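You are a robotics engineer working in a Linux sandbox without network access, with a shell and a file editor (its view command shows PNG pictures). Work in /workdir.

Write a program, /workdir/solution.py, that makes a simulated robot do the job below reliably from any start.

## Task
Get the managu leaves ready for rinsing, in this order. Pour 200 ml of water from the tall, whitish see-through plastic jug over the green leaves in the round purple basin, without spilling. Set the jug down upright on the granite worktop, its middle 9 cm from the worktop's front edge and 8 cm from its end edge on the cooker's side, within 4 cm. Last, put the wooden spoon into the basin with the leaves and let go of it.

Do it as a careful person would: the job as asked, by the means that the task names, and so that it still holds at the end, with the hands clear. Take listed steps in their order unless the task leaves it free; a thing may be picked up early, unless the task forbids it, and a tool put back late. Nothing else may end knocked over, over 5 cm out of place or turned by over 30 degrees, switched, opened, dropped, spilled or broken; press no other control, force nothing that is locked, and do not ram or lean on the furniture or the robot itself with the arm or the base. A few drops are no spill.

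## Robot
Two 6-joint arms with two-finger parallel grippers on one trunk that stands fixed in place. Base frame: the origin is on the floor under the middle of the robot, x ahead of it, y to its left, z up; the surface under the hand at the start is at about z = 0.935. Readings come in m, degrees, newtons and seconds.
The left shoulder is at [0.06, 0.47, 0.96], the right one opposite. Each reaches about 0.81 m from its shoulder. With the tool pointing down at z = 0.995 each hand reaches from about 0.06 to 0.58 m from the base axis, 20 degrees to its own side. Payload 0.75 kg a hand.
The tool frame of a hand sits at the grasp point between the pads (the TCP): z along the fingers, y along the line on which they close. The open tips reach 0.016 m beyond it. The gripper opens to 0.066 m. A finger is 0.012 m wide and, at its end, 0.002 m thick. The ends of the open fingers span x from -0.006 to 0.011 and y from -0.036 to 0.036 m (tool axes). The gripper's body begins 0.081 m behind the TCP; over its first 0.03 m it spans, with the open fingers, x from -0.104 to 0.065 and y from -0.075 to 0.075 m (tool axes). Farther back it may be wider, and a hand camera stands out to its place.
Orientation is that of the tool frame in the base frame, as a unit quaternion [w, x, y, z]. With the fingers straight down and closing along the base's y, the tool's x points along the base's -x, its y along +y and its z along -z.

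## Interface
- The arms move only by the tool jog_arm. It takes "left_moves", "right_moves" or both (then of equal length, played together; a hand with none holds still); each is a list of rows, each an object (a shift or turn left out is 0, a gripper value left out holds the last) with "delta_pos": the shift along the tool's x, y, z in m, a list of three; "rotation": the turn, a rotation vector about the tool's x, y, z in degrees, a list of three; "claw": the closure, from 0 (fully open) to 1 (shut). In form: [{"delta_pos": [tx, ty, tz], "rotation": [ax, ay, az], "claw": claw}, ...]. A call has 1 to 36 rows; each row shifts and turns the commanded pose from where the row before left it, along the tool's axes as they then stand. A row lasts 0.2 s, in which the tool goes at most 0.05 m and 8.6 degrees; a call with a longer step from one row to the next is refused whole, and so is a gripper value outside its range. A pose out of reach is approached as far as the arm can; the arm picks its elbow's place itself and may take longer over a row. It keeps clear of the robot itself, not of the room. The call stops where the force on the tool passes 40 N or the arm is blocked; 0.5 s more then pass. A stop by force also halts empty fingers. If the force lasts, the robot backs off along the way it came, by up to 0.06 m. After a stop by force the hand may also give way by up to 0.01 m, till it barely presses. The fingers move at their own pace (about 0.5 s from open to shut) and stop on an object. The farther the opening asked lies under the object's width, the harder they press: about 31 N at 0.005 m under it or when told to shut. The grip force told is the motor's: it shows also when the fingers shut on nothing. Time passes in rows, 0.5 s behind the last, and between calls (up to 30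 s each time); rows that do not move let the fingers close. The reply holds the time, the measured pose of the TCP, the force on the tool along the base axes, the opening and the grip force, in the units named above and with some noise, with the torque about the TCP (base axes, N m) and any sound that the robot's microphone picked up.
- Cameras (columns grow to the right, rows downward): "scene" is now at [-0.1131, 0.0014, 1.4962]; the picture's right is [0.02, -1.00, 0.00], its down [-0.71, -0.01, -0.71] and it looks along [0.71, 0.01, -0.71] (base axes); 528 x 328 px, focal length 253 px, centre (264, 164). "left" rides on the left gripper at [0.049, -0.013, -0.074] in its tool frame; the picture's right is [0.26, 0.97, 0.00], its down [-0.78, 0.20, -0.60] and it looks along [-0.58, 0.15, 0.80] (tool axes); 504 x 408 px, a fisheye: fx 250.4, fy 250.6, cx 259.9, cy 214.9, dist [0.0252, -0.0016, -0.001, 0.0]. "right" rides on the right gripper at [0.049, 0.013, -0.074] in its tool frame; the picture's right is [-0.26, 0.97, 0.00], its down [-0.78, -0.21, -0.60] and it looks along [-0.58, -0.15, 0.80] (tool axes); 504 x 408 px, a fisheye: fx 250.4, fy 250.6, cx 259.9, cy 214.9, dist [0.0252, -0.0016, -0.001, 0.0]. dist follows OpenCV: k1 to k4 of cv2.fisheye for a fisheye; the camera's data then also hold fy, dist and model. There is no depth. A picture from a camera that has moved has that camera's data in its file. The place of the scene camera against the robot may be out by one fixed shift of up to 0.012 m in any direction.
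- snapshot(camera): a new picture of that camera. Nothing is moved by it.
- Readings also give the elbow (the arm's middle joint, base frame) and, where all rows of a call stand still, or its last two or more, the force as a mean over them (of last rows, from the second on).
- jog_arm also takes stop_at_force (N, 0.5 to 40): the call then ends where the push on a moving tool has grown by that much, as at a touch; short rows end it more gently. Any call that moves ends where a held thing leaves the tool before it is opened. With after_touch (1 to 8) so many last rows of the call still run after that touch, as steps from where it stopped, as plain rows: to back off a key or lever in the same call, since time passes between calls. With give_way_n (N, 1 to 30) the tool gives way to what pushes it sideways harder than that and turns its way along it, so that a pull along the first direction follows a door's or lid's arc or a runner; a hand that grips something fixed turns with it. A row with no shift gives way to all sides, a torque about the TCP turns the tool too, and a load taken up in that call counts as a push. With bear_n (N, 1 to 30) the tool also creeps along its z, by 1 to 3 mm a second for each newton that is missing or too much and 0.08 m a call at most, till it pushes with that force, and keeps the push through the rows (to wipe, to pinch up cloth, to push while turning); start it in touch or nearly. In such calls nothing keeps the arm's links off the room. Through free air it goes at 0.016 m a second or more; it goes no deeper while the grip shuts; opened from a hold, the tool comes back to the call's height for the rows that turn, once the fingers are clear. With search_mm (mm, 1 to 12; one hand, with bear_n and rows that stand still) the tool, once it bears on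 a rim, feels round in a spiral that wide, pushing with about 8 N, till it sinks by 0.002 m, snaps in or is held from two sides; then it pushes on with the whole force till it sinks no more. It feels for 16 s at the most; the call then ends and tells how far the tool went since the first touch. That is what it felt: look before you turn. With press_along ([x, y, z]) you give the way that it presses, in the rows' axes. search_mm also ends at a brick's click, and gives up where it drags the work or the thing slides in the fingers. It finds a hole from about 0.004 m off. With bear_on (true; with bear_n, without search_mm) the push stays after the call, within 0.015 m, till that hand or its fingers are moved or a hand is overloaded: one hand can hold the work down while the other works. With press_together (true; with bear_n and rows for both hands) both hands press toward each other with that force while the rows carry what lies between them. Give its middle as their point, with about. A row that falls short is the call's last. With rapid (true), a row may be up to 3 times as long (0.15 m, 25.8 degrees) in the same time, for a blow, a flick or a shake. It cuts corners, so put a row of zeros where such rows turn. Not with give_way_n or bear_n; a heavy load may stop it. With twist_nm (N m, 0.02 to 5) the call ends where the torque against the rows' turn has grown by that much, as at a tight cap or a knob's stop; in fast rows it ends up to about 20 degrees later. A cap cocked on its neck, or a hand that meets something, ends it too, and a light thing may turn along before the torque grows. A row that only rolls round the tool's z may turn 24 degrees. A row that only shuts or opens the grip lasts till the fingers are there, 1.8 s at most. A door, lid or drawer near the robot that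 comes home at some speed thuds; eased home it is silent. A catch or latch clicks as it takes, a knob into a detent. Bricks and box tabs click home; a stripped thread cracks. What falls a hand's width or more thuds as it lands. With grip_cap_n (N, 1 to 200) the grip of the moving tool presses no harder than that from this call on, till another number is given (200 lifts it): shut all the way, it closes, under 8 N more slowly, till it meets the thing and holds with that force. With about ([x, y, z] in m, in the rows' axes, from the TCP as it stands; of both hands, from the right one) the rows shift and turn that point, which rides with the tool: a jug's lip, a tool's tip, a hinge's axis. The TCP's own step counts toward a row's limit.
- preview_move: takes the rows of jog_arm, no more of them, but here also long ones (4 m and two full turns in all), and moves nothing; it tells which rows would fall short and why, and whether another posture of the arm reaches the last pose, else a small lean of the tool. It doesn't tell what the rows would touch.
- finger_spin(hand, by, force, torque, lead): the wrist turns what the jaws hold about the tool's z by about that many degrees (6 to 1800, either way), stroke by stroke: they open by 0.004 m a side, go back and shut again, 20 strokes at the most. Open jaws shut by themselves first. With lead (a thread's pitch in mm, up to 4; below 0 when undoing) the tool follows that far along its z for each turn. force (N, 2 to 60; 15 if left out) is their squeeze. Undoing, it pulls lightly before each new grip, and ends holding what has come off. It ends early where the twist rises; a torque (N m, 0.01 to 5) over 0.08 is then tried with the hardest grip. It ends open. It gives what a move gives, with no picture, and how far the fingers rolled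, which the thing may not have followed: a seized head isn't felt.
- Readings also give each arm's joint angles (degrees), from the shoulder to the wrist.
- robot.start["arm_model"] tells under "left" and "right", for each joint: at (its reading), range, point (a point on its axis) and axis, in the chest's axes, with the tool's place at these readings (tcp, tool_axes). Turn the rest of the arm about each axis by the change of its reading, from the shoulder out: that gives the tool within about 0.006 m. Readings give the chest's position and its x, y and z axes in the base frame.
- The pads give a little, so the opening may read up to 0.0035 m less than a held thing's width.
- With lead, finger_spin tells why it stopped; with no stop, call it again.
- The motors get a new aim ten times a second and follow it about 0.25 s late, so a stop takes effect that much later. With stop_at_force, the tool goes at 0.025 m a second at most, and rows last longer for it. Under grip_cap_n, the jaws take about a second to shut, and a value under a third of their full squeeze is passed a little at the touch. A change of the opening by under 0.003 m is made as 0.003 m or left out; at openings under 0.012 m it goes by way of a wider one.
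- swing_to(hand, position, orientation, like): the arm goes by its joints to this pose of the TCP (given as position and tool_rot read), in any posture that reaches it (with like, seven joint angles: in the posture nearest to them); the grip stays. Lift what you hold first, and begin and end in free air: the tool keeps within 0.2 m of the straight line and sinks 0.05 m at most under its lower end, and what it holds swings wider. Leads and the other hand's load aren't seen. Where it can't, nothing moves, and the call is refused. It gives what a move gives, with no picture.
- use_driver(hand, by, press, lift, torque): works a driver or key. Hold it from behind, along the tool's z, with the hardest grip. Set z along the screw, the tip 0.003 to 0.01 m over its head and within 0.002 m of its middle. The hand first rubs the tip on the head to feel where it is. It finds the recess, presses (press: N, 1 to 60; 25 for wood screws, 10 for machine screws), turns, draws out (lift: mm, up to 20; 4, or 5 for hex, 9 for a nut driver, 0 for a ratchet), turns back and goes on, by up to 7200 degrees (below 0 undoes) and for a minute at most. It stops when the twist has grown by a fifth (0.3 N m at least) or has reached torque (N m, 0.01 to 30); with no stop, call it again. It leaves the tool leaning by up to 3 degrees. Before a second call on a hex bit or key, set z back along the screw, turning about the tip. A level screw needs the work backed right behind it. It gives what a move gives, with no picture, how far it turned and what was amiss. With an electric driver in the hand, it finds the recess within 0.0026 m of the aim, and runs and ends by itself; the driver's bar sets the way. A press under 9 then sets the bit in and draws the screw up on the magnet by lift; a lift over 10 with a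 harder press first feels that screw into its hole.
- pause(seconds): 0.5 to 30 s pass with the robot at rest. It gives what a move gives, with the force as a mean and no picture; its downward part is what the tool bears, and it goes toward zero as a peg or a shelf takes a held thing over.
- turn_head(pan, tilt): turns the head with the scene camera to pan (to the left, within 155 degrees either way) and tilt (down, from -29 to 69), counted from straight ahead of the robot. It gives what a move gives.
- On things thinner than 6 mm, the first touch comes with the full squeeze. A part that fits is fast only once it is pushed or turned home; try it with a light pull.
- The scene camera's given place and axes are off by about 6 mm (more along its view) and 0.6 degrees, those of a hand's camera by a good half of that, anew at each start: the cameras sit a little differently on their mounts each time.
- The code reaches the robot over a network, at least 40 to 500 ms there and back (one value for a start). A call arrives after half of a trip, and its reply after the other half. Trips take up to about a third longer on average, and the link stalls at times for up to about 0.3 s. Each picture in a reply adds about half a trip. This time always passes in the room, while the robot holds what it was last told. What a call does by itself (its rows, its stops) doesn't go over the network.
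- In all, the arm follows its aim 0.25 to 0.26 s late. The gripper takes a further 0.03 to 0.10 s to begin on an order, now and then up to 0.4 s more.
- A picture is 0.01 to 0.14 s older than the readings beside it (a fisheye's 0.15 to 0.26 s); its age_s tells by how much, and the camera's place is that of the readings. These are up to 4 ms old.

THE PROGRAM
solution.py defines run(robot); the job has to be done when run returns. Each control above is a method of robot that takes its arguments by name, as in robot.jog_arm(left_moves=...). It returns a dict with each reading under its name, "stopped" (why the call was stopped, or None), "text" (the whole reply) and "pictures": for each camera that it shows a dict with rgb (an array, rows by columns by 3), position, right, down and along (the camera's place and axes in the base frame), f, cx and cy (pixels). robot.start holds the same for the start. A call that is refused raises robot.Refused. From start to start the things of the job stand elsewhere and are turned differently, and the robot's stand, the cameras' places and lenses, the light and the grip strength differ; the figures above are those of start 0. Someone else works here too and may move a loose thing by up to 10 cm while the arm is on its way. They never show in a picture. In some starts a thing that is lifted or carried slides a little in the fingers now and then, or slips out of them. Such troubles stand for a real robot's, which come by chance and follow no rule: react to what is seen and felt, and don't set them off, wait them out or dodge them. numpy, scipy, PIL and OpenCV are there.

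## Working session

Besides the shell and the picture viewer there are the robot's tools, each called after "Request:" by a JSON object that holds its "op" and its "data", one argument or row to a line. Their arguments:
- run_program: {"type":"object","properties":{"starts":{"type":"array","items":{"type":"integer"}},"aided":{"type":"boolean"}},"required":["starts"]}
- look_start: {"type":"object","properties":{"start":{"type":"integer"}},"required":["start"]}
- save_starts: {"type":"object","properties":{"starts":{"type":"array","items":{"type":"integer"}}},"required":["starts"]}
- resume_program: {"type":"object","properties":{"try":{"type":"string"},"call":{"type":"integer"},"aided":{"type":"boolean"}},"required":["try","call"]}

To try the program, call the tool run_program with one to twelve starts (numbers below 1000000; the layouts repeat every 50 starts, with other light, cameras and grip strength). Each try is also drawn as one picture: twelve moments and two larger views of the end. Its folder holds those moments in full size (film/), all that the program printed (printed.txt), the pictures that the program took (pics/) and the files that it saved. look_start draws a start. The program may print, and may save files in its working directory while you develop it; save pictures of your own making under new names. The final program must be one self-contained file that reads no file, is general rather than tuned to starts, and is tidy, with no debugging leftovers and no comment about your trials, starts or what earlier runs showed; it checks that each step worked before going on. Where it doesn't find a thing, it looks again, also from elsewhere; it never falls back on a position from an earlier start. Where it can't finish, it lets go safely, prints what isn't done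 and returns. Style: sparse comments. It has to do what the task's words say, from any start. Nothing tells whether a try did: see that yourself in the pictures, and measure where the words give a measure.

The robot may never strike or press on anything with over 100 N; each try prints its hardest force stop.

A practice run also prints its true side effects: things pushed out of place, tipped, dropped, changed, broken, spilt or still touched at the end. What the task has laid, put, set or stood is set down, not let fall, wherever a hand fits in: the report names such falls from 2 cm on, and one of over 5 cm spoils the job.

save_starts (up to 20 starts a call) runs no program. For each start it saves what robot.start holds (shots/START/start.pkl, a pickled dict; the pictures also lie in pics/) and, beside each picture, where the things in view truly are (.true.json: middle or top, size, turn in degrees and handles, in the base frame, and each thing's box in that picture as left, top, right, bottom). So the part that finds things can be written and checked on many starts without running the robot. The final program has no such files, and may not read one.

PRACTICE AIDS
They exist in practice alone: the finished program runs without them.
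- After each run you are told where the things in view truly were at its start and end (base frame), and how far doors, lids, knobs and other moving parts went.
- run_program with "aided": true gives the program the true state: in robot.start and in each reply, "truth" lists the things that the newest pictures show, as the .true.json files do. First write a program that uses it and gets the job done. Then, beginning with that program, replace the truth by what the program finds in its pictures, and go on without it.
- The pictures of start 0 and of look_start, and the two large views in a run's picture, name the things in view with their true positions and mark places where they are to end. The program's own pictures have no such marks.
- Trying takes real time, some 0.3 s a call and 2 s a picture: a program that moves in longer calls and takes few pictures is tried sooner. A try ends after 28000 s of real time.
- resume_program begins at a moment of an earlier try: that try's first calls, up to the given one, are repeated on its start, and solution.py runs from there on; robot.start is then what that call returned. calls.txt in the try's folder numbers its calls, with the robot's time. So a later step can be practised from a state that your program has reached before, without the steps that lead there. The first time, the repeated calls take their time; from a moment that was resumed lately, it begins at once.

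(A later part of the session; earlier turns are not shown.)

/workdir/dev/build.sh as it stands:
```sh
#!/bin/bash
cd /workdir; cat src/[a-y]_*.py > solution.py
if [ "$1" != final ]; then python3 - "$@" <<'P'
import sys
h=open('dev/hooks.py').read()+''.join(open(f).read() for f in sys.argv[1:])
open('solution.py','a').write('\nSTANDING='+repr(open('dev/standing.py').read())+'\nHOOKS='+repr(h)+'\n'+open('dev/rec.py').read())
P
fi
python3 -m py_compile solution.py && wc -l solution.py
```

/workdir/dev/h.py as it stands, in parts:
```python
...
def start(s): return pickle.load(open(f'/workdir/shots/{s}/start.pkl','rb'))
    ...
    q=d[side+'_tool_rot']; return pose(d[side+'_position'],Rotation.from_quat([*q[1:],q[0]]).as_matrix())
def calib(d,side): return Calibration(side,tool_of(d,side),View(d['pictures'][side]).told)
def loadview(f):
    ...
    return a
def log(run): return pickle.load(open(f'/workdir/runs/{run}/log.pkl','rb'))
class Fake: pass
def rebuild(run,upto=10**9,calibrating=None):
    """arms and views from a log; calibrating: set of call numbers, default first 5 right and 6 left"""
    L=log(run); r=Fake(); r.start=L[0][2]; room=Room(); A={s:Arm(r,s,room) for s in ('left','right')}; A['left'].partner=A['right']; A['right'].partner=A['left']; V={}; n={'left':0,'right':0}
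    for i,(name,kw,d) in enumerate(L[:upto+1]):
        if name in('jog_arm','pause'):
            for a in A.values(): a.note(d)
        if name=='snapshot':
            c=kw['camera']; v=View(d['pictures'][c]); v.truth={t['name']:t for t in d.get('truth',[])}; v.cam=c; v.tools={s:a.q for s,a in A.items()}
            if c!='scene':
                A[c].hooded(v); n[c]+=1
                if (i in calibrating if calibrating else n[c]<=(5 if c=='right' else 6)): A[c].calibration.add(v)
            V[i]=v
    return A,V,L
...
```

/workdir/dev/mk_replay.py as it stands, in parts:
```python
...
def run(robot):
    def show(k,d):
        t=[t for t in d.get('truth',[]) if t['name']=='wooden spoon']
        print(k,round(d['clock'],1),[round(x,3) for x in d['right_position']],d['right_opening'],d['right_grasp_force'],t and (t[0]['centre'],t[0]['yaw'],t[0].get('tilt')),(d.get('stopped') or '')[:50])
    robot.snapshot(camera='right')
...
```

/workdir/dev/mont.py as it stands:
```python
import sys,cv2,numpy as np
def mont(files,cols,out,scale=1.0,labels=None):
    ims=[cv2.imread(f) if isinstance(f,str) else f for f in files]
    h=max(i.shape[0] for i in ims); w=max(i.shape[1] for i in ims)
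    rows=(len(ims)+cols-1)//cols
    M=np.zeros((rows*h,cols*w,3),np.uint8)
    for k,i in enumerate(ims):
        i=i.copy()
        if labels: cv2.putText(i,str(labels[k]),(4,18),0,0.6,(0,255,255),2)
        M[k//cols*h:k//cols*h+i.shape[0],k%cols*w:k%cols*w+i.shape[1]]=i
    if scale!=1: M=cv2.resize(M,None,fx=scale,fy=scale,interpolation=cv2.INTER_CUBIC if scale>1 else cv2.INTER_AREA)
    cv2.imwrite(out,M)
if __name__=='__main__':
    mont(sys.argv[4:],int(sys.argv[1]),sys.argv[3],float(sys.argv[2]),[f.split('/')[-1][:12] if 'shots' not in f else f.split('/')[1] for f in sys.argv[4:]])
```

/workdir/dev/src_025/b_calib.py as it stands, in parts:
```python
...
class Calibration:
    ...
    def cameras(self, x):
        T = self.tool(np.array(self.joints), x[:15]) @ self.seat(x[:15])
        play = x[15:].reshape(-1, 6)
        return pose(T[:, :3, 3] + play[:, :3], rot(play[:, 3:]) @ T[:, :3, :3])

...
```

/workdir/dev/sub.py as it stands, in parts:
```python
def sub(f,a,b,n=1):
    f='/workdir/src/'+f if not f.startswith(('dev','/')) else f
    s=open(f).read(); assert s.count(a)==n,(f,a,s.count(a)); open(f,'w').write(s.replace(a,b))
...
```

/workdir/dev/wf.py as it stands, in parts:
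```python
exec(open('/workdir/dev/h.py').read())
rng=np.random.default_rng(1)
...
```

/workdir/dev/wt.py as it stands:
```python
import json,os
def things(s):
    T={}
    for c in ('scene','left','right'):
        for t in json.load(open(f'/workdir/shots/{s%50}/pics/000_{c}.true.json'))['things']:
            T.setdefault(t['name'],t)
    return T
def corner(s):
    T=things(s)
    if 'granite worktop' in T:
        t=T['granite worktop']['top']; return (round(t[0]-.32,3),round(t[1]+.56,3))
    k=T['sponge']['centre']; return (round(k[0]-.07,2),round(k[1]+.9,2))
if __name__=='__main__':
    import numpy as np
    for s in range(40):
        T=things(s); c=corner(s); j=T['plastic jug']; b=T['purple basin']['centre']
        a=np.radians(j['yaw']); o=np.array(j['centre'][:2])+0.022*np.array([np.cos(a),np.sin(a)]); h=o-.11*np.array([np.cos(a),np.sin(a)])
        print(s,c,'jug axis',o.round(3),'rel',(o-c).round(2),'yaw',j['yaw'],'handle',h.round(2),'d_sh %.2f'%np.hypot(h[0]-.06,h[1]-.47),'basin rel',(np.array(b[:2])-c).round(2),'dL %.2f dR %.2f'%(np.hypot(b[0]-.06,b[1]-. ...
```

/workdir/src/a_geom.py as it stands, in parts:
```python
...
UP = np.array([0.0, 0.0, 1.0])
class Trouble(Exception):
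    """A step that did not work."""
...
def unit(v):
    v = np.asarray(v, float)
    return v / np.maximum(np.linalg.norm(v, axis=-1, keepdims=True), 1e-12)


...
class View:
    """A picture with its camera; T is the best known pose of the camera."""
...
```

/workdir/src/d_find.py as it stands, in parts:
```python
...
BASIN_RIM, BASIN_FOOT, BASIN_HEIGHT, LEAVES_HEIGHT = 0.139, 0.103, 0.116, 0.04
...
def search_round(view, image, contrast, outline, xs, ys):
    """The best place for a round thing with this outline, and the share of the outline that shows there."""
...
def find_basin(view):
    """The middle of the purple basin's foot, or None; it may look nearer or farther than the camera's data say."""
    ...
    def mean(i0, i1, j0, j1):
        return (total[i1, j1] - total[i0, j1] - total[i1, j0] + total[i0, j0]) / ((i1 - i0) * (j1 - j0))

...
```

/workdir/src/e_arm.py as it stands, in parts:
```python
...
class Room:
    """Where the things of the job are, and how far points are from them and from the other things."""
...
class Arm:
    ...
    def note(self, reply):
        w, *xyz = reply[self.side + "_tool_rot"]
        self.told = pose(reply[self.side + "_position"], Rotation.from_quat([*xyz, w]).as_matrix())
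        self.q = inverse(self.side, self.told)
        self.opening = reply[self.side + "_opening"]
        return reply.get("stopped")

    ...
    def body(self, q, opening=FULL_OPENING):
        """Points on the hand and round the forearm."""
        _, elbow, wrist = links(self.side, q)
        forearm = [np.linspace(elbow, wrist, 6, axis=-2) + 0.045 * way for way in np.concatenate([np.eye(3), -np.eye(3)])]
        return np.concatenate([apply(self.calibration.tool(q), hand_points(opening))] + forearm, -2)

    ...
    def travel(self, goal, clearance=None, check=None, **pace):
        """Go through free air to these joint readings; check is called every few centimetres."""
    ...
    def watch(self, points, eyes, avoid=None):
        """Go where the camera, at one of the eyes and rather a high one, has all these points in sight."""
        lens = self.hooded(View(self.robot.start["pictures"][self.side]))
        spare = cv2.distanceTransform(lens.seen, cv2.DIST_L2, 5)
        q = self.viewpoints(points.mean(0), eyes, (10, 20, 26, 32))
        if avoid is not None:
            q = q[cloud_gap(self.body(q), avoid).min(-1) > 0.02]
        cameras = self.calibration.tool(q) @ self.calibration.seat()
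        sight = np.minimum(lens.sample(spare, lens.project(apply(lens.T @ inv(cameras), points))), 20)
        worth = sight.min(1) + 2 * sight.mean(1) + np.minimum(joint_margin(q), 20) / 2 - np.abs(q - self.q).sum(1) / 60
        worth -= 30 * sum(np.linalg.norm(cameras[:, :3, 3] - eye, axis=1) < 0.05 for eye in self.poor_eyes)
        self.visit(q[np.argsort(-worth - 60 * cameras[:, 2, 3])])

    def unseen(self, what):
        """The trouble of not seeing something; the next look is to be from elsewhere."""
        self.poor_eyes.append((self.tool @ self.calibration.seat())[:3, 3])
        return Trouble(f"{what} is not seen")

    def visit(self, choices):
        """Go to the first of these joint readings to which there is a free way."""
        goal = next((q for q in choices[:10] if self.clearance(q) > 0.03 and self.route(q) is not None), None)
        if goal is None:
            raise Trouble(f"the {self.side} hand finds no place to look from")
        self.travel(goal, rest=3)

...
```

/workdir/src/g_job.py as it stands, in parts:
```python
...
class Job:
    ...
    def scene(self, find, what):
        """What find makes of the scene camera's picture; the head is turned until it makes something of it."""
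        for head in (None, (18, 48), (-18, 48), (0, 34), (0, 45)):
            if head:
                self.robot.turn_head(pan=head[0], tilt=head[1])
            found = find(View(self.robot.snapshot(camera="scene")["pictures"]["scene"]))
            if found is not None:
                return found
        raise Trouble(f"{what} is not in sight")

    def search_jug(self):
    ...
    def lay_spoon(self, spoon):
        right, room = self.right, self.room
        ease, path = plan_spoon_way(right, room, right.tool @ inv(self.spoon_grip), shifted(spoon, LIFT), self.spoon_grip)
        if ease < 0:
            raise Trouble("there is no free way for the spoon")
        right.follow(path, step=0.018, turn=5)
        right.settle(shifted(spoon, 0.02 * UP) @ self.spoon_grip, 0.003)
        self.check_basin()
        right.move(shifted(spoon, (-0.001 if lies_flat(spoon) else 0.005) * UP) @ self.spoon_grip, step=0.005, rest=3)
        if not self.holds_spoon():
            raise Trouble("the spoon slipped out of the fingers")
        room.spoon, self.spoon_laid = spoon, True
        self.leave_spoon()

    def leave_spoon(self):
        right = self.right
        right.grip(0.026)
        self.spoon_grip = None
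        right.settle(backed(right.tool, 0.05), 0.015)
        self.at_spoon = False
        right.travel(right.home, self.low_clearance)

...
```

View /tmp/m.png

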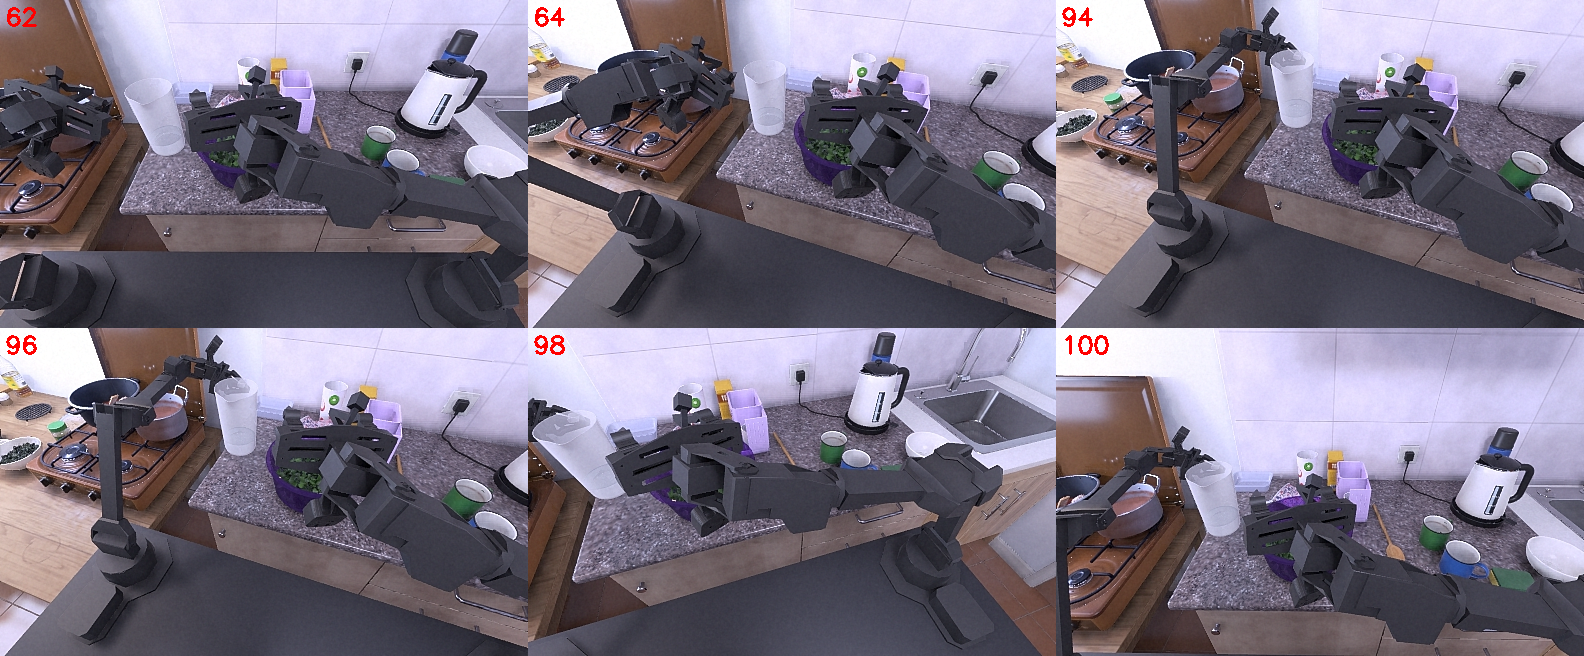

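```bash
cd /workdir && cat > dev/bshare.py <<'E'
exec(open('/workdir/dev/h.py').read())
import os
for run in sys.argv[1:]:
    run=os.path.basename(run)
    if not os.path.exists(f'runs/{run}/log.pkl'): continue
    L=log(run); out=[]; last=None; rp=None
    for i,(n,kw,d) in enumerate(L):
        if 'right_position' in d: rp=np.array(d['right_position'])
        if n=='snapshot' and kw['camera']=='scene':
            if last is not None and np.linalg.norm(rp-last)<.01: continue
            last=rp
            v=View(d['pictures']['scene'])
            p,s=search_round(v,v.purple,20,basin_edges,np.arange(0.2,0.8,0.008),np.arange(-0.4,0.4,0.008))
            b=find_basin(v); t=[t for t in d.get('truth',[]) if 'basin' in t['name']]
            e=(1e3*(b[:2]-t[0]['centre'][:2])).round().astype(int).tolist() if b is not None and t else None
            out.append(f'{i}:{s:.2f}{e}'.replace(' ',''))
    print(run,' '.join(out),flush=True)
E
python3 dev/bshare.py runs/025_* runs/027_* runs/028_* runs/029_*
```

```text
025_start14 1:0.87[-9,-2] 29:0.86[-9,-2] 58:0.86[-9,-2] 126:0.86[-9,-2] 131:0.86[-9,-2] 155:0.86[-9,-2] 160:0.85[-8,-1] 177:0.85[-9,-2] 180:0.74[-9,-1] 186:0.85[-9,-2]
025_start27 1:0.85[-17,-1] 29:0.84[-17,-1] 63:0.84[-17,-1] 128:0.87[-17,-1] 133:0.86[-17,-1] 155:0.86[-17,-1] 159:0.73[-18,0] 165:0.86[-17,-1]
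025_start3 1:0.91[-18,9] 39:0.90[-18,10] 73:0.90[-17,9] 135:0.90[-18,9] 140:0.90[-18,10] 160:0.90[-17,10] 164:0.90[-17,9] 170:0.91[-18,9] 177:0.91[-18,10] 195:0.90[-18,10] 199:0.78[-18,10] 205:0.90[-18,10]
025_start52 1:0.60[17,-4] 29:0.49[17,-4] 66:0.56[17,-4] 93:0.60[17,-4] 126:0.60[17,-4]
025_start66 1:0.83[-8,-9] 29:0.79[-8,-9] 55:0.81[-8,-9] 122:0.80[-8,-9] 127:0.80[-8,-10] 147:0.80[-8,-10] 154:0.81[-8,-9] 159:0.80[-8,-9] 179:0.80[-8,-9] 186:0.81[-8,-9] 191:0.81[-8,-9] 210:0.79[-8,-10] 214:0.80[-8,-9] 220:0.80[-8,-9]
025_start7 1:0.66[-12,0] 29:0.64[-12,0] 66:0.67[-12,1] 91:0.67[-12,0] 153:0.66[-12,0] 158:0.67[-12,0] 177:0.66[-12,0] 182:0.66[-12,0] 189:0.67[-12,0] 196:0.67[-12,0] 215:0.66[-12,0] 219:0.55[-13,-2] 225:0.66[-12,0]
027_start11 1:0.90[-19,-5] 30:0.89[-19,-5] 57:0.89[-20,-5]
027_start17 1:0.93[-17,-1] 29:0.94[-17,-1] 54:0.93[-17,-1]
027_start31 1:0.87[-34,4] 33:0.60[-31,4] 64:0.24None 99:0.84[-38,4] 130:0.80[-38,3] 161:0.84[-38,4] 192:0.84[-38,4] 223:0.74[-38,3]
027_start33 1:0.90[-20,2] 29:0.89[-20,2] 52:0.90[-20,2]
027_start53 1:0.91[-8,4] 41:0.89[-8,4] 75:0.90[-8,4]
027_start6 1:0.93[-22,-7] 29:0.87[-23,-5]
028_start19 1:0.91[-26,3] 29:0.91[-26,2] 67:0.91[-26,2] 141:0.91[-27,3] 146:0.90[-27,3] 163:0.91[-27,3] 166:0.76[-28,3] 173:0.90[-27,3]
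028_start22 1:0.91[-2,-10] 31:0.92[-2,-10] 57:0.91[-2,-10] 125:0.90[-2,-10] 130:0.91[-3,-10] 147:0.90[-2,-11] 151:0.90[-3,-10] 157:0.90[-2,-10] 164:0.90[-3,-11] 180:0.90[-3,-11] 187:0.90[-3,-10] 208:0.90[-2,-10] 211:0.90[-3,-10] 217:0.90[-3,-11] 224:0.90[-2,-10] 242:0.90[-3,-11] 247:0.73[-2,-13] 253:0.90[-3,-10]
028_start24 1:0.94[-26,4] 26:0.93[-26,4] 42:0.93[-26,4] 85:0.93[-26,4] 110:0.94[-26,4] 179:0.93[-26,4] 184:0.93[-26,4] 203:0.93[-26,4] 210:0.93[-27,4] 215:0.93[-27,4] 233:0.93[-26,4] 237:0.75[-27,4] 243:0.93[-26,4]
028_start31 1:0.87[-34,4] 29:0.87[-34,4] 53:0.87[-34,4] 121:0.86[-34,5] 126:0.86[-34,5] 144:0.86[-34,4] 149:0.65[-36,5] 155:0.84[-34,4]
028_start39 1:0.92[-6,4] 29:0.92[-6,4] 69:0.92[-6,4] 92:0.91[-6,3] 157:0.92[-6,4] 162:0.92[-6,4] 181:0.92[-6,4] 191:0.92[-6,4] 198:0.92[-6,4] 218:0.92[-6,4] 221:0.78[-6,4] 227:0.92[-6,4]
028_start52 1:0.60[17,-4] 29:0.49[17,-4] 62:0.57[17,-4] 88:0.60[17,-4] 152:0.59[22,-3] 157:0.58[16,-4] 178:0.58[17,-4] 182:0.58[17,-4] 188:0.59[17,-4] 195:0.58[22,-3] 212:0.58[16,-4] 219:0.58[16,-4] 240:0.58[17,-4] 245:0.62[16,-1] 251:0.57[16,-4]
029_start26 1:0.71[-4,1] 33:0.43[-6,2] 62:0.16None 105:0.77[-7,4] 172:0.79[-8,4] 177:0.80[-8,4] 196:0.79[-8,4] 199:0.79[-8,4] 205:0.80[-8,4] 212:0.80[-8,4] 230:0.79[-8,4] 235:0.59[-6,0] 241:0.78[-8,4]
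029_start32 1:0.92[-21,2] 37:0.92[-21,2] 59:0.92[-21,2] 87:0.91[-20,2] 155:0.91[-21,2] 160:0.91[-21,2] 177:0.91[-21,2] 182:0.91[-21,2] 201:0.91[-21,2] 205:0.81[-22,3] 212:0.90[-21,2]
029_start38 1:0.82[-4,3] 29:0.74[-4,1] 53:0.68[-5,3] 118:0.80[-4,3] 185:0.85[-4,3] 190:0.84[-4,3] 210:0.84[-4,3] 217:0.83[-4,3] 222:0.84[-4,3] 241:0.85[-4,3] 247:0.74[-7,3] 253:0.84[-4,3]
```

```bash
cd /workdir && cat > /tmp/a.py <<'E'
exec(open('/workdir/dev/h.py').read())
import os
for run in ['029_start26','027_start31','028_start52','029_start38','025_start7','028_start31']:
    L=log(run); out=[]; last=None; r=Fake(); r.start=L[0][2]; room=Room(); A=Arm(r,'right',room)
    head=np.array(r.start['pictures']['scene']['position']); B=[t for t in r.start['truth'] if 'basin' in t['name']][0]['centre']
    for i,(n,kw,d) in enumerate(L):
        if 'right_position' in d: A.note(d); rp=A.told[:3,3]
        if n=='snapshot' and kw['camera']=='scene':
            if last is not None and np.linalg.norm(rp-last)<.01: continue
            last=rp
            v=View(d['pictures']['scene'])
            p,s=search_round(v,v.purple,20,basin_edges,np.arange(0.2,0.8,0.008),np.arange(-0.4,0.4,0.008))
            sh=np.mean(unit(A.body(A.q)-head)@unit(np.array(B)-head)>.98)
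            out.append(f'{i}:{s:.2f}/{sh:.2f}')
    print(run,' '.join(out),flush=True)
E
python3 /tmp/a.py; cat dev/x_movejug.py dev/sub.py
```

```text
029_start26 1:0.71/0.00 33:0.43/0.30 62:0.16/0.27 105:0.77/0.00 172:0.79/0.00 177:0.80/0.00 196:0.79/0.00 199:0.79/0.00 205:0.80/0.00 212:0.80/0.00 230:0.79/0.00 235:0.59/0.47 241:0.78/0.00
027_start31 1:0.87/0.00 33:0.60/0.28 64:0.24/0.32 99:0.84/0.00 130:0.80/0.07 161:0.84/0.00 192:0.84/0.00 223:0.74/0.27
028_start52 1:0.60/0.00 29:0.49/0.09 62:0.57/0.12 88:0.60/0.00 152:0.59/0.00 157:0.58/0.00 178:0.58/0.01 182:0.58/0.00 188:0.59/0.00 195:0.58/0.00 212:0.58/0.00 219:0.58/0.00 240:0.58/0.00 245:0.62/0.41 251:0.57/0.00
029_start38 1:0.82/0.00 29:0.74/0.03 53:0.68/0.06 118:0.80/0.00 185:0.85/0.00 190:0.84/0.00 210:0.84/0.00 217:0.83/0.00 222:0.84/0.00 241:0.85/0.00 247:0.74/0.52 253:0.84/0.00
025_start7 1:0.66/0.00 29:0.64/0.01 66:0.67/0.03 91:0.67/0.00 153:0.66/0.00 158:0.67/0.00 177:0.66/0.07 182:0.66/0.00 189:0.67/0.00 196:0.67/0.00 215:0.66/0.00 219:0.55/0.25 225:0.66/0.00
028_start31 1:0.87/0.00 29:0.87/0.00 53:0.87/0.00 121:0.86/0.00 126:0.86/0.00 144:0.86/0.00 149:0.65/0.65 155:0.84/0.00
_ci=Job.close_in; FAKED=[]
def _ci2(s,take,opening,stand_off):
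    if not FAKED:
        FAKED.append(1); d=np.array([.0,.06,0]) if s.room.jug[1,3]<s.room.corner[1]-.1 else np.array([-.05,.02,0]); say('fake shift',d)
        s.room.jug=shifted(s.room.jug,d); take=shifted(take,d)
    return _ci(s,take,opening,stand_off)
Job.close_in=_ci2
def sub(f,a,b,n=1):
    f='/workdir/src/'+f if not f.startswith(('dev','/')) else f
    s=open(f).read(); assert s.count(a)==n,(f,a,s.count(a)); open(f,'w').write(s.replace(a,b))
def cut(f,a,b,new):
    """replace from the start of a up to (not including) b"""
    f='/workdir/src/'+f if not f.startswith(('dev','/')) else f
    s=open(f).read(); assert s.count(a)==1,(f,a,s.count(a)); i=s.index(a); j=s.index(b,i+len(a)) if b else len(s); open(f,'w').write(s[:i]+new+s[j:])
```

```bash
cd /workdir && cp -r src dev/src_029 && python3 - <<'E'
exec(open('dev/sub.py').read())
sub('e_arm.py','''        worth -= 30 * sum(np.linalg.norm(cameras[:, :3, 3] - eye, axis=1) < 0.05 for eye in self.poor_eyes)
        self.visit(q[np.argsort(-worth - 60 * cameras[:, 2, 3])])
''','''        worth -= 30 * sum(np.linalg.norm(cameras[:, :3, 3] - eye, axis=1) < 0.05 for eye in self.poor_eyes)
        worth -= 150 * np.maximum(self.shade(q) - 0.1, 0)
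        self.visit(q[np.argsort(-worth - 60 * cameras[:, 2, 3])])

    def shade(self, q):
        """The share of the arm that hides the basin from the head."""
        head = np.array(self.robot.start["pictures"]["scene"]["position"])
        return np.mean(unit(self.body(q) - head) @ unit(self.room.basin + BASIN_HEIGHT / 2 * UP - head) > 0.98, -1)
''')
sub('g_job.py','''        raise Trouble(f"{what} is not in sight")
''','''        raise self.right.unseen(what)
''')
sub('g_job.py','''            self.leave_spoon()

    def let_go''','''            self.leave_spoon()
        elif self.right.poor_eyes and self.room.basin is not None and not self.at_spoon:
            self.right.travel(self.right.home)

    def let_go''')
E
dev/build.sh dev/x_movejug.py
```

```text
1944 solution.py
```

Request:
{"op": "run_program", "data": {
  "starts": [26,81],
  "aided": true
}}

```text
start 26: the program ran to its end; ended at 435 s after 225 calls; force stops 0; side effects: none; picture: runs/030_start26/film.png
truly, at the start (base frame, m): plastic jug middle [0.515, 0.314, 1.041], turned -170.0 degrees; purple basin middle [0.424, 0.047, 0.993], turned -180.0 degrees; granite worktop top [0.56, -0.18, 0.935], turned -180.0 degrees; wooden spoon middle [0.516, -0.222, 0.943], turned -175.0 degrees; enamel mug middle [0.35, -0.4, 0.975], turned -140.0 degrees; sponge middle [0.31, -0.52, 0.951]; enamel mug middle [0.48, -0.38, 0.975], turned -60.0 degrees; cereal bowl middle [0.36, -0.66, 0.969], turned -180.0 degrees; kettle switch middle [0.533, -0.647, 0.973], turned to 0.0 degrees (shut 0.0, open 14.0); kettle lid middle [0.631, -0.595, 1.15], turned to -0.0 degrees (shut 0.0, open 82.0); kettle middle [0.63, -0.623, 1.049], turned -90.0 degrees; kettle base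 middle [0.63, -0.592, 0.946], turned -90.0 degrees; top counter drawer middle [0.487, -0.472, 0.765], slid to 0.0 (shut 0.0, open 0.4)
truly, at the end (base frame, m): plastic jug middle [0.323, 0.312, 1.041], turned -80.0 degrees; purple basin middle [0.424, 0.047, 0.993], turned 180.0 degrees; granite worktop top [0.56, -0.18, 0.935], turned -180.0 degrees; wooden spoon middle [0.442, 0.018, 1.022], turned 121.0 degrees; enamel mug middle [0.35, -0.4, 0.975], turned -140.0 degrees; sponge middle [0.31, -0.52, 0.951]; enamel mug middle [0.48, -0.38, 0.975], turned -60.0 degrees; cereal bowl middle [0.36, -0.66, 0.969], turned -180.0 degrees; kettle switch middle [0.533, -0.647, 0.973], turned to 0.0 degrees (shut 0.0, open 14.0); kettle lid middle [0.631, -0.595, 1.15], turned to -0.0 degrees (shut 0.0, open 82.0); kettle middle [0.63, -0.623, 1.049], turned -90.0 degrees; kettle base middle [0.63, -0.592, 0.946], turned -90.0 degrees; top counter drawer middle [0.487, -0.472, 0.765], slid to 0.0 (shut 0.0, open 0.4)
truly, parts that move: kettle switch turns from 0 (shut) to 14 (open) degrees: 0 at the start, 0 to 0 on the way, 0 at the end; kettle lid turns from 0 (shut) to 82 (open) degrees: -0 at the start, -0 to -0 on the way, -0 at the end; top counter drawer slides from 0 (shut) to 400 (open) mm: 0 at the start, 0 to 0 on the way, 0 at the end
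[24 50] find_jug (0.4961 0.3129 0.9414 y-168.9 t0.3) need0 true(0.499 0.311 0.935 y-170 t0) water 347
[27 56] look_round corner [0.238 0.388] L [-3. -0.  1.] R [-0.  2.  0. -1.]
[29 56] fake shift [-0.05  0.02  0.  ]
Setback: the jug at its known place is not seen.
[44 98] find_jug (0.4978 0.3115 0.9381 y-168.8 t0.1) need0 true(0.499 0.311 0.935 y-170 t0) water 350
[51 113] find_jug (0.4978 0.3118 0.9381 y-169.0 t0.1) need0 true(0.499 0.311 0.935 y-170 t0) water None
[84 152] plan_carry 1.00 top 0.03 roll 12
[131 240] tip_back full 355 poured 209 63.3:339 66.5:354 69.5:366 69.8:362 71.0:353 72.7:337 74.1:295 75.4:251 77.1:205 78.6:163 78.6:160 78.7:146 78.7:146
[151 278] find_jug (0.3272 0.2931 0.9377 y-80.1 t0.1) need0 true(0.326 0.296 0.935 y-80 t0) water None
[165 307] plan_spoon r (a-0.03 l-20 r0 f0) (0.4180 -0.1899 0.9410 y165.0 t0.0)
[188 364] lay_spoon b165 roll 0
[203 384] plan_spoon r (a-0.01 l20 r0 f1) None
[222 433] lay_spoon b120 roll -30
[225 434] wood_in_basin 55.4 cm2
Done: about 209 ml poured, the jug at its place, the spoon in the basin.
[225 434] end cpu 75.762

start 81: the program ran to its end; ended at 332 s after 178 calls; force stops 0; side effects: none; picture: runs/030_start81/film.png
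truly, at the start (base frame, m): plastic jug middle [0.397, 0.253, 1.041], turned -93.0 degrees; purple basin middle [0.462, -0.058, 0.993], turned 163.0 degrees; wooden spoon middle [0.5, -0.3, 0.943], turned 180.0 degrees; enamel mug middle [0.45, -0.45, 0.975], turned -140.0 degrees; sponge middle [0.41, -0.57, 0.951]; enamel mug middle [0.58, -0.43, 0.975], turned -60.0 degrees; cereal bowl middle [0.46, -0.71, 0.969], turned -180.0 degrees; kettle switch middle [0.633, -0.697, 0.973], turned to 0.0 degrees (shut 0.0, open 14.0)
truly, at the end (base frame, m): plastic jug middle [0.424, 0.261, 1.041], turned -91.0 degrees; purple basin middle [0.462, -0.058, 0.993], turned 163.0 degrees; wooden spoon middle [0.489, -0.082, 1.021], turned 144.0 degrees; enamel mug middle [0.45, -0.45, 0.975], turned -140.0 degrees; sponge middle [0.41, -0.57, 0.951]; enamel mug middle [0.58, -0.43, 0.975], turned -60.0 degrees; cereal bowl middle [0.46, -0.71, 0.969], turned -180.0 degrees; kettle switch middle [0.633, -0.697, 0.973], turned to 0.0 degrees (shut 0.0, open 14.0)
truly, parts that move: kettle switch turns from 0 (shut) to 14 (open) degrees: 0 at the start, 0 to 0 on the way, 0 at the end; top counter drawer slides from 0 (shut) to 400 (open) mm: 0 at the start, 0 to 0 on the way, 0 at the end; kettle lid turns from 0 (shut) to 82 (open) degrees: -0 at the start, -0 to -0 on the way, -0 at the end
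[24 46] find_jug (0.3971 0.2366 0.9358 y-93.8 t0.1) need0 true(0.396 0.236 0.935 y-93 t0) water 286
[27 52] look_round corner [0.334 0.338] L [-0.  1.  2.] R [-0. -0.  1.  1.]
[29 52] fake shift [0.   0.06 0.  ]
Setback: the jug was moved.
[39 72] find_jug (0.3963 0.2371 0.9375 y-93.8 t0.1) need0 true(0.396 0.236 0.935 y-93 t0) water None
[46 87] find_jug (0.3958 0.2363 0.9373 y-93.2 t0.1) need0 true(0.396 0.236 0.935 y-93 t0) water 294
[118 191] tip_back full 277 poured 201 64.2:278 69.1:280 71.6:273 71.7:275 74.1:269 75.5:246 77.0:201 79.1:157 80.4:110 82.0:78 81.9:74
[138 228] find_jug (0.4228 0.2450 0.9377 y-91.8 t0.2) need0 true(0.424 0.244 0.935 y-91 t0) water 97
[152 263] plan_spoon r (a0.03 l10 r0 f0) None
[175 331] lay_spoon b144 roll -15
[178 332] wood_in_basin 40.9 cm2
Done: about 201 ml poured, the jug at its place, the spoon in the basin.
[178 332] end cpu 67.646
```

```bash
cd /workdir && ls runs | tail -4 && grep -c "def shade" src/e_arm.py && dev/build.sh && grep -c "fake shift" solution.py; df -h /workdir | tail -1
```

```text
029_start32
029_start38
030_start26
030_start81
1
1944 solution.py
0
/dev/vda        252G  7.2G   75G   9% /
```

Request:
{"op": "run_program", "data": {
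  "starts": [0,1,4,5,8,9],
  "aided": true
}}

```text
start 0: the program ran to its end; ended at 534 s after 257 calls; force stops 0; side effects: none; picture: runs/031_start0/film.png
truly, at the start (base frame, m): plastic jug middle [0.469, 0.314, 1.041], turned -86.0 degrees; purple basin middle [0.44, 0.039, 0.993], turned 88.0 degrees; granite worktop top [0.61, -0.18, 0.935], turned -180.0 degrees; wooden spoon middle [0.45, -0.25, 0.943], turned 180.0 degrees; sponge middle [0.36, -0.52, 0.951]; enamel mug middle [0.4, -0.4, 0.975], turned -140.0 degrees; cereal bowl middle [0.41, -0.66, 0.969], turned -180.0 degrees; enamel mug middle [0.53, -0.38, 0.975], turned -60.0 degrees; kettle switch middle [0.583, -0.647, 0.973], turned to 0.0 degrees (shut 0.0, open 14.0); kettle lid middle [0.681, -0.595, 1.15], turned to -0.0 degrees (shut 0.0, open 82.0); kettle middle [0.68, -0.623, 1.049], turned -90.0 degrees
truly, at the end (base frame, m): plastic jug middle [0.39, 0.303, 1.041], turned -114.0 degrees; purple basin middle [0.44, 0.039, 0.993], turned 88.0 degrees; granite worktop top [0.61, -0.18, 0.935], turned -180.0 degrees; wooden spoon middle [0.458, 0.011, 1.02], turned 120.0 degrees; sponge middle [0.36, -0.52, 0.951]; enamel mug middle [0.4, -0.4, 0.975], turned -140.0 degrees; cereal bowl middle [0.41, -0.66, 0.969], turned -180.0 degrees; enamel mug middle [0.53, -0.38, 0.975], turned -60.0 degrees; kettle switch middle [0.583, -0.647, 0.973], turned to 0.0 degrees (shut 0.0, open 14.0); kettle lid middle [0.681, -0.595, 1.15], turned to -0.0 degrees (shut 0.0, open 82.0); kettle middle [0.68, -0.623, 1.049], turned -90.0 degrees
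truly, parts that move: kettle switch turns from 0 (shut) to 14 (open) degrees: 0 at the start, 0 to 0 on the way, 0 at the end; kettle lid turns from 0 (shut) to 82 (open) degrees: -0 at the start, -0 to -0 on the way, -0 at the end; top counter drawer slides from 0 (shut) to 400 (open) mm: 0 at the start, 0 to 0 on the way, 0 at the end
[24 47] find_jug (0.4733 0.2964 0.9388 y-85.6 t0.8) need0 true(0.470 0.297 0.935 y-86 t0) water 394
[25 47] see_standing align [-25.  -3.]
[27 52] look_round corner [0.302 0.382] L [-2. -3. -7.] R [-2.  5. -0.  3.]
[102 162] tip_back full 379 poured 208 62.9:371 65.7:378 68.4:388 68.3:377 70.9:375 72.1:359 72.4:326 74.6:261 76.2:222 78.1:184 77.7:185 78.3:169 78.2:173
[123 201] find_jug (0.3846 0.2869 0.9378 y-114.2 t0.3) need0 true(0.383 0.288 0.935 y-114 t0) water None
[137 235] plan_spoon r (a0.01 l0 r0 f1) (0.4420 -0.2183 0.9410 y165.0 t0.0)
Setback: the spoon is not where it was.
[161 296] plan_spoon r (a0.01 l-20 r26 f0) (0.4420 -0.2475 0.9410 y180.0 t0.0)
[177 345] STOPPED stopped in row 6 (right hand): the held thing left the tool; the commanded pose is now the measured one
Setback: the right hand was stopped: stopped in row 6 (right hand): the held thing left the tool; the commanded pose is now the measured one.
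[194 383] plan_spoon r (a0.03 l-10 r14 f0) (0.4420 -0.2372 0.9410 y180.0 t0.0)
[217 444] lay_spoon b180 roll 0
[232 474] plan_spoon r (a-0.03 l10 r0 f0) None
[254 533] lay_spoon b120 roll -30
[257 534] wood_in_basin 50.2 cm2
Done: about 208 ml poured, the jug at its place, the spoon in the basin.
[257 534] end cpu 128.163

start 1: the program ran to its end; ended at 307 s after 162 calls; force stops 0; side effects: none; picture: runs/031_start1/film.png
truly, at the start (base frame, m): plastic jug middle [0.439, 0.196, 1.041], turned -176.0 degrees; purple basin middle [0.425, -0.081, 0.993], turned 102.0 degrees; wooden spoon middle [0.45, -0.3, 0.943], turned 180.0 degrees; enamel mug middle [0.4, -0.45, 0.975], turned -140.0 degrees; sponge middle [0.36, -0.57, 0.951]; enamel mug middle [0.53, -0.43, 0.975], turned -60.0 degrees; cereal bowl middle [0.41, -0.71, 0.969], turned -180.0 degrees; kettle switch middle [0.583, -0.697, 0.973], turned to 0.0 degrees (shut 0.0, open 14.0); kettle lid middle [0.681, -0.645, 1.15], turned to -0.0 degrees (shut 0.0, open 82.0); small burner cap middle [0.451, 0.738, 0.83], turned 180.0 degrees; front right ring knob middle [0.317, 0.69, 0.767], turned to 0.0 degrees (shut 0.0, open 160.0)
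truly, at the end (base frame, m): plastic jug middle [0.381, 0.259, 1.041], turned -80.0 degrees; purple basin middle [0.425, -0.081, 0.993], turned 102.0 degrees; wooden spoon middle [0.452, -0.1, 1.02], turned 143.0 degrees; enamel mug middle [0.4, -0.45, 0.975], turned -140.0 degrees; sponge middle [0.36, -0.57, 0.951]; enamel mug middle [0.53, -0.43, 0.975], turned -60.0 degrees; cereal bowl middle [0.41, -0.71, 0.969], turned -180.0 degrees; kettle switch middle [0.583, -0.697, 0.973], turned to 0.0 degrees (shut 0.0, open 14.0); kettle lid middle [0.681, -0.645, 1.15], turned to -0.0 degrees (shut 0.0, open 82.0); front right ring knob middle [0.317, 0.69, 0.767], turned to 0.0 degrees (shut 0.0, open 160.0)
truly, parts that move: kettle switch turns from 0 (shut) to 14 (open) degrees: 0 at the start, 0 to 0 on the way, 0 at the end; kettle lid turns from 0 (shut) to 82 (open) degrees: -0 at the start, -0 to -0 on the way, -0 at the end; front right ring knob turns from 0 (shut) to 160 (open) degrees: 0 at the start, 0 to 0 on the way, 0 at the end; top counter drawer slides from 0 (shut) to 400 (open) mm: 0 at the start, 0 to 0 on the way, 0 at the end
[24 45] find_jug (0.4185 0.1969 0.9397 y-176.0 t0.2) need0 true(0.422 0.195 0.935 y-176 t0) water None
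[27 49] look_round corner [0.29  0.336] L [ 2.  1. -0.] R [ 0.  1.  4. -4.]
[61 88] plan_carry 0.97 top 0.09 roll 13
[104 168] tip_back full 393 poured 210 62.9:397 65.5:395 68.9:381 67.9:398 70.2:386 71.1:373 72.7:328 74.0:288 75.5:245 78.1:183 78.0:182
[124 205] find_jug (0.3819 0.2437 0.9395 y-80.2 t0.3) need0 true(0.384 0.243 0.935 y-80 t0) water 195
[138 240] plan_spoon r (a-0.11 l0 r0 f0) None
[159 305] lay_spoon b144 roll -15
[162 306] wood_in_basin 35.2 cm2
Done: about 210 ml poured, the jug at its place, the spoon in the basin.
[162 306] end cpu 51.620

start 4: the program ran to its end; ended at 394 s after 204 calls; force stops 0; side effects: none; picture: runs/031_start4/film.png
truly, at the start (base frame, m): plastic jug middle [0.439, 0.272, 1.041], turned 10.0 degrees; purple basin middle [0.387, 0.002, 0.993], turned 178.0 degrees; granite worktop top [0.56, -0.18, 0.935], turned -180.0 degrees; wooden spoon middle [0.392, -0.239, 0.943], turned -12.0 degrees; sponge middle [0.31, -0.52, 0.951]; enamel mug middle [0.35, -0.4, 0.975], turned -140.0 degrees; cereal bowl middle [0.36, -0.66, 0.969], turned -180.0 degrees; enamel mug middle [0.48, -0.38, 0.975], turned -60.0 degrees; kettle switch middle [0.533, -0.647, 0.973], turned to 0.0 degrees (shut 0.0, open 14.0); kettle lid middle [0.631, -0.595, 1.15], turned to -0.0 degrees (shut 0.0, open 82.0); kettle middle [0.63, -0.623, 1.049], turned -90.0 degrees; kettle base middle [0.63, -0.592, 0.946], turned -90.0 degrees; top counter drawer middle [0.487, -0.472, 0.765], slid to 0.0 (shut 0.0, open 0.4)
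truly, at the end (base frame, m): plastic jug middle [0.344, 0.307, 1.041], turned -59.0 degrees; purple basin middle [0.387, 0.002, 0.993], turned 178.0 degrees; granite worktop top [0.56, -0.18, 0.935], turned -180.0 degrees; wooden spoon middle [0.341, 0.019, 1.025], turned -26.0 degrees; sponge middle [0.31, -0.52, 0.951]; enamel mug middle [0.35, -0.4, 0.975], turned -140.0 degrees; cereal bowl middle [0.36, -0.66, 0.969], turned -180.0 degrees; enamel mug middle [0.48, -0.38, 0.975], turned -60.0 degrees; kettle switch middle [0.533, -0.647, 0.973], turned to 0.0 degrees (shut 0.0, open 14.0); kettle lid middle [0.631, -0.595, 1.15], turned to -0.0 degrees (shut 0.0, open 82.0); kettle middle [0.63, -0.623, 1.049], turned -90.0 degrees; kettle base middle [0.63, -0.592, 0.946], turned -90.0 degrees; top counter drawer middle [0.487, -0.472, 0.765], slid to 0.0 (shut 0.0, open 0.4)
truly, parts that move: kettle switch turns from 0 (shut) to 14 (open) degrees: 0 at the start, 0 to 0 on the way, 0 at the end; kettle lid turns from 0 (shut) to 82 (open) degrees: -0 at the start, -0 to -0 on the way, -0 at the end; top counter drawer slides from 0 (shut) to 400 (open) mm: 0 at the start, 0 to 0 on the way, 0 at the end
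[24 50] find_jug (0.4582 0.2765 0.9322 y10.3 t0.1) need0 true(0.455 0.275 0.935 y10 t0) water 292
[25 50] see_standing align [15. -4.]
[29 60] look_round corner [0.256 0.386] L [-0.  0.  0.] R [ 1. -4.  4.  0.]
[31 60] plan_turn 0.87 (0.4582 0.2765 0.9600 y-39.7 t0.0)
[70 123] find_jug (0.4659 0.2793 0.9371 y-37.7 t0.1) need0 true(0.464 0.279 0.935 y-38 t0) water 282
[147 248] tip_back full 280 poured 203 65.5:287 68.3:279 70.9:277 72.0:277 75.2:260 76.3:213 77.7:175 79.8:124 81.6:91 81.4:92 81.3:78 81.4:76
[167 291] find_jug (0.3544 0.2934 0.9376 y-59.1 t0.1) need0 true(0.353 0.293 0.935 y-59 t0) water None
[181 326] find_spoon (0.3991 -0.2365 0.9410 y-10.7 t0.0) off [ 6.  4. -2.] tilt 0
[181 326] plan_spoon r (a0.03 l10 r0 f0) None
[201 392] lay_spoon b-24 roll 15
[204 393] wood_in_basin 42.6 cm2
Done: about 203 ml poured, the jug at its place, the spoon in the basin.
[204 393] end cpu 63.529

start 5: the program ran to its end; ended at 556 s after 265 calls; force stops 0; side effects: none; picture: runs/031_start5/film.png
truly, at the start (base frame, m): plastic jug middle [0.563, 0.316, 1.041], turned -19.0 degrees; purple basin middle [0.474, 0.047, 0.993], turned -180.0 degrees; granite worktop top [0.61, -0.18, 0.935], turned -180.0 degrees; wooden spoon middle [0.434, -0.196, 0.943], turned -173.0 degrees; sponge middle [0.36, -0.52, 0.951]; enamel mug middle [0.4, -0.4, 0.975], turned -140.0 degrees; cereal bowl middle [0.41, -0.66, 0.969], turned -180.0 degrees; enamel mug middle [0.53, -0.38, 0.975], turned -60.0 degrees; kettle switch middle [0.583, -0.647, 0.973], turned to 0.0 degrees (shut 0.0, open 14.0); kettle lid middle [0.681, -0.595, 1.15], turned to -0.0 degrees (shut 0.0, open 82.0); kettle middle [0.68, -0.623, 1.049], turned -90.0 degrees
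truly, at the end (base frame, m): plastic jug middle [0.379, 0.301, 1.041], turned -72.0 degrees; purple basin middle [0.474, 0.047, 0.993], turned -180.0 degrees; granite worktop top [0.61, -0.18, 0.935], turned -180.0 degrees; wooden spoon middle [0.44, 0.026, 1.023], turned 21.0 degrees; sponge middle [0.36, -0.52, 0.951]; enamel mug middle [0.4, -0.4, 0.975], turned -140.0 degrees; cereal bowl middle [0.41, -0.66, 0.969], turned -180.0 degrees; enamel mug middle [0.53, -0.38, 0.975], turned -60.0 degrees; kettle switch middle [0.583, -0.647, 0.973], turned to 0.0 degrees (shut 0.0, open 14.0); kettle lid middle [0.681, -0.595, 1.15], turned to -0.0 degrees (shut 0.0, open 82.0); kettle middle [0.68, -0.623, 1.049], turned -90.0 degrees
truly, parts that move: kettle switch turns from 0 (shut) to 14 (open) degrees: 0 at the start, 0 to 0 on the way, 0 at the end; kettle lid turns from 0 (shut) to 82 (open) degrees: -0 at the start, -0 to -0 on the way, -0 at the end; top counter drawer slides from 0 (shut) to 400 (open) mm: 0 at the start, 0 to 0 on the way, 0 at the end
[24 46] find_jug (0.5787 0.3125 0.9419 y-18.1 t0.2) need0 true(0.579 0.311 0.935 y-19 t0) water 335
[33 63] look_round corner [0.292 0.382] L [-1.  1.  4.] R [ 0. -1. -3.  5.]
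[106 173] tip_back full 320 poured 201 63.1:311 68.1:322 69.8:323 70.5:324 72.5:320 73.8:295 75.8:247 76.6:212 79.0:159 80.5:119 80.7:119
[126 211] find_jug (0.3850 0.2846 0.9388 y-71.8 t0.1) need0 true(0.384 0.285 0.935 y-72 t0) water None
[140 246] plan_spoon r (a0.01 l0 r0 f0) (0.4320 -0.1944 0.9410 y-15.0 t0.0)
[151 286] STOPPED stopped in row 6 (right hand): the held thing left the tool; the commanded pose is now the measured one
Setback: the right hand was stopped: stopped in row 6 (right hand): the held thing left the tool; the commanded pose is now the measured one.
[168 324] plan_spoon r (a0.03 l0 r0 f1) (0.4320 -0.1943 0.9410 y-15.0 t0.0)
[189 390] lay_spoon b-15 roll 0
[204 416] plan_spoon r (a0.03 l0 r0 f0) (0.4320 -0.1965 0.9410 y-30.0 t0.0)
[225 468] lay_spoon b-30 roll 0
[240 499] plan_spoon r (a-0.11 l30 r0 f0) None
[262 555] lay_spoon b24 roll 15
[265 556] wood_in_basin 31.3 cm2
Done: about 201 ml poured, the jug at its place, the spoon in the basin.
[265 556] end cpu 129.458

start 8: the program ran to its end; ended at 475 s after 229 calls; force stops 0; side effects: none; picture: runs/031_start8/film.png
truly, at the start (base frame, m): plastic jug middle [0.559, 0.302, 1.041], turned 81.0 degrees; purple basin middle [0.524, 0.047, 0.993], turned -180.0 degrees; granite worktop top [0.66, -0.18, 0.935], turned -180.0 degrees; wooden spoon middle [0.464, -0.269, 0.943], turned 179.0 degrees; sponge middle [0.41, -0.52, 0.951]; enamel mug middle [0.45, -0.4, 0.975], turned -140.0 degrees; cereal bowl middle [0.46, -0.66, 0.969], turned -180.0 degrees; enamel mug middle [0.58, -0.38, 0.975], turned -60.0 degrees; kettle switch middle [0.633, -0.647, 0.973], turned to 0.0 degrees (shut 0.0, open 14.0); kettle lid middle [0.731, -0.595, 1.15], turned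 to -0.0 degrees (shut 0.0, open 82.0)
truly, at the end (base frame, m): plastic jug middle [0.43, 0.306, 1.041], turned -70.0 degrees; purple basin middle [0.524, 0.047, 0.993], turned -180.0 degrees; granite worktop top [0.66, -0.18, 0.935], turned -180.0 degrees; wooden spoon middle [0.5, 0.027, 1.022], turned 37.0 degrees; sponge middle [0.41, -0.52, 0.951]; enamel mug middle [0.45, -0.4, 0.975], turned -140.0 degrees; cereal bowl middle [0.46, -0.66, 0.969], turned -180.0 degrees; enamel mug middle [0.58, -0.38, 0.975], turned -60.0 degrees; kettle switch middle [0.633, -0.647, 0.973], turned to 0.0 degrees (shut 0.0, open 14.0); kettle lid middle [0.731, -0.595, 1.15], turned to -0.0 degrees (shut 0.0, open 82.0)
truly, parts that move: kettle switch turns from 0 (shut) to 14 (open) degrees: 0 at the start, 0 to 0 on the way, 0 at the end; kettle lid turns from 0 (shut) to 82 (open) degrees: -0 at the start, -0 to -0 on the way, -0 at the end; top counter drawer slides from 0 (shut) to 400 (open) mm: 0 at the start, 0 to 0 on the way, 0 at the end
[24 49] find_jug (0.5841 0.2434 0.9359 y114.3 t0.4) need3 true(0.562 0.318 0.935 y81 t0) water None
[30 61] find_jug (0.5600 0.3183 0.9374 y80.9 t0.1) need0 true(0.562 0.318 0.935 y81 t0) water 319
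[33 68] look_round corner [0.34  0.384] L [ 1. -0.  2.] R [ 0. -1.  0.  0.]
[35 68] plan_turn 0.60 (0.4300 0.3040 0.9600 y-49.1 t0.0)
[67 126] find_jug (0.4372 0.3077 0.9375 y-48.5 t0.2) need0 true(0.439 0.309 0.935 y-48 t0) water 323
[137 249] tip_back full 312 poured 203 65.3:307 68.8:312 70.3:314 70.3:313 73.2:314 74.5:273 76.5:231 78.0:180 79.6:136 79.7:136 80.8:111 81.0:107
[157 293] find_jug (0.4337 0.2889 0.9382 y-71.7 t0.3) need0 true(0.436 0.290 0.935 y-70 t0) water None
[171 330] plan_spoon r (a0.01 l0 r14 f1) (0.4800 -0.2086 0.9410 y-30.0 t0.0)
[192 394] lay_spoon b-30 roll 0
[207 420] plan_spoon r (a-0.11 l40 r0 f0) None
[226 473] lay_spoon b36 roll 0
[229 474] wood_in_basin 45.6 cm2
Done: about 203 ml poured, the jug at its place, the spoon in the basin.
[229 474] end cpu 76.476

start 9: the program ran to its end; ended at 310 s after 165 calls; force stops 0; side effects: none; picture: runs/031_start9/film.png
truly, at the start (base frame, m): plastic jug middle [0.482, 0.253, 1.041], turned -124.0 degrees; purple basin middle [0.423, -0.049, 0.993], turned -99.0 degrees; wooden spoon middle [0.45, -0.3, 0.943], turned 180.0 degrees; enamel mug middle [0.4, -0.45, 0.975], turned -140.0 degrees; sponge middle [0.36, -0.57, 0.951]; enamel mug middle [0.53, -0.43, 0.975], turned -60.0 degrees; cereal bowl middle [0.41, -0.71, 0.969], turned -180.0 degrees; kettle switch middle [0.583, -0.697, 0.973], turned to 0.0 degrees (shut 0.0, open 14.0); kettle lid middle [0.681, -0.645, 1.15], turned to -0.0 degrees (shut 0.0, open 82.0); small burner cap middle [0.451, 0.738, 0.83], turned 180.0 degrees; front right ring knob middle [0.317, 0.69, 0.767], turned to 0.0 degrees (shut 0.0, open 160.0); kettle middle [0.68, -0.673, 1.049], turned -90.0 degrees
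truly, at the end (base frame, m): plastic jug middle [0.382, 0.253, 1.041], turned -90.0 degrees; purple basin middle [0.423, -0.049, 0.993], turned -99.0 degrees; wooden spoon middle [0.466, -0.077, 1.026], turned 144.0 degrees; enamel mug middle [0.4, -0.45, 0.975], turned -140.0 degrees; sponge middle [0.36, -0.57, 0.951]; enamel mug middle [0.53, -0.43, 0.975], turned -60.0 degrees; cereal bowl middle [0.41, -0.71, 0.969], turned -180.0 degrees; kettle switch middle [0.583, -0.697, 0.973], turned to 0.0 degrees (shut 0.0, open 14.0); kettle lid middle [0.681, -0.645, 1.15], turned to -0.0 degrees (shut 0.0, open 82.0); small burner cap middle [0.451, 0.738, 0.83], turned 180.0 degrees; front right ring knob middle [0.317, 0.69, 0.767], turned to 0.0 degrees (shut 0.0, open 160.0)
truly, parts that move: kettle switch turns from 0 (shut) to 14 (open) degrees: 0 at the start, 0 to 0 on the way, 0 at the end; kettle lid turns from 0 (shut) to 82 (open) degrees: -0 at the start, -0 to -0 on the way, -0 at the end; front right ring knob turns from 0 (shut) to 160 (open) degrees: 0 at the start, 0 to 0 on the way, 0 at the end; top counter drawer slides from 0 (shut) to 400 (open) mm: 0 at the start, 0 to 0 on the way, 0 at the end
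[24 46] find_jug (0.4757 0.2385 0.9380 y-123.5 t0.2) need0 true(0.473 0.239 0.935 y-124 t0) water None
[29 55] look_round corner [0.296 0.332] L [-4. -1. -3.] R [-0. -1.  1. -1.]
[59 90] plan_carry 0.98 top 0.09 roll 19
[103 171] tip_back full 301 poured 207 63.4:287 68.4:302 69.9:308 70.5:307 73.6:303 74.7:272 76.5:222 78.4:174 80.7:117 80.8:120 81.4:95 81.4:93
[123 206] find_jug (0.3850 0.2347 0.9386 y-89.5 t0.1) need0 true(0.382 0.236 0.935 y-90 t0) water 104
[137 241] plan_spoon r (a0.03 l10 r0 f0) None
[162 309] lay_spoon b144 roll -15
[165 310] wood_in_basin 50.0 cm2
Done: about 207 ml poured, the jug at its place, the spoon in the basin.
[165 310] end cpu 50.950
```

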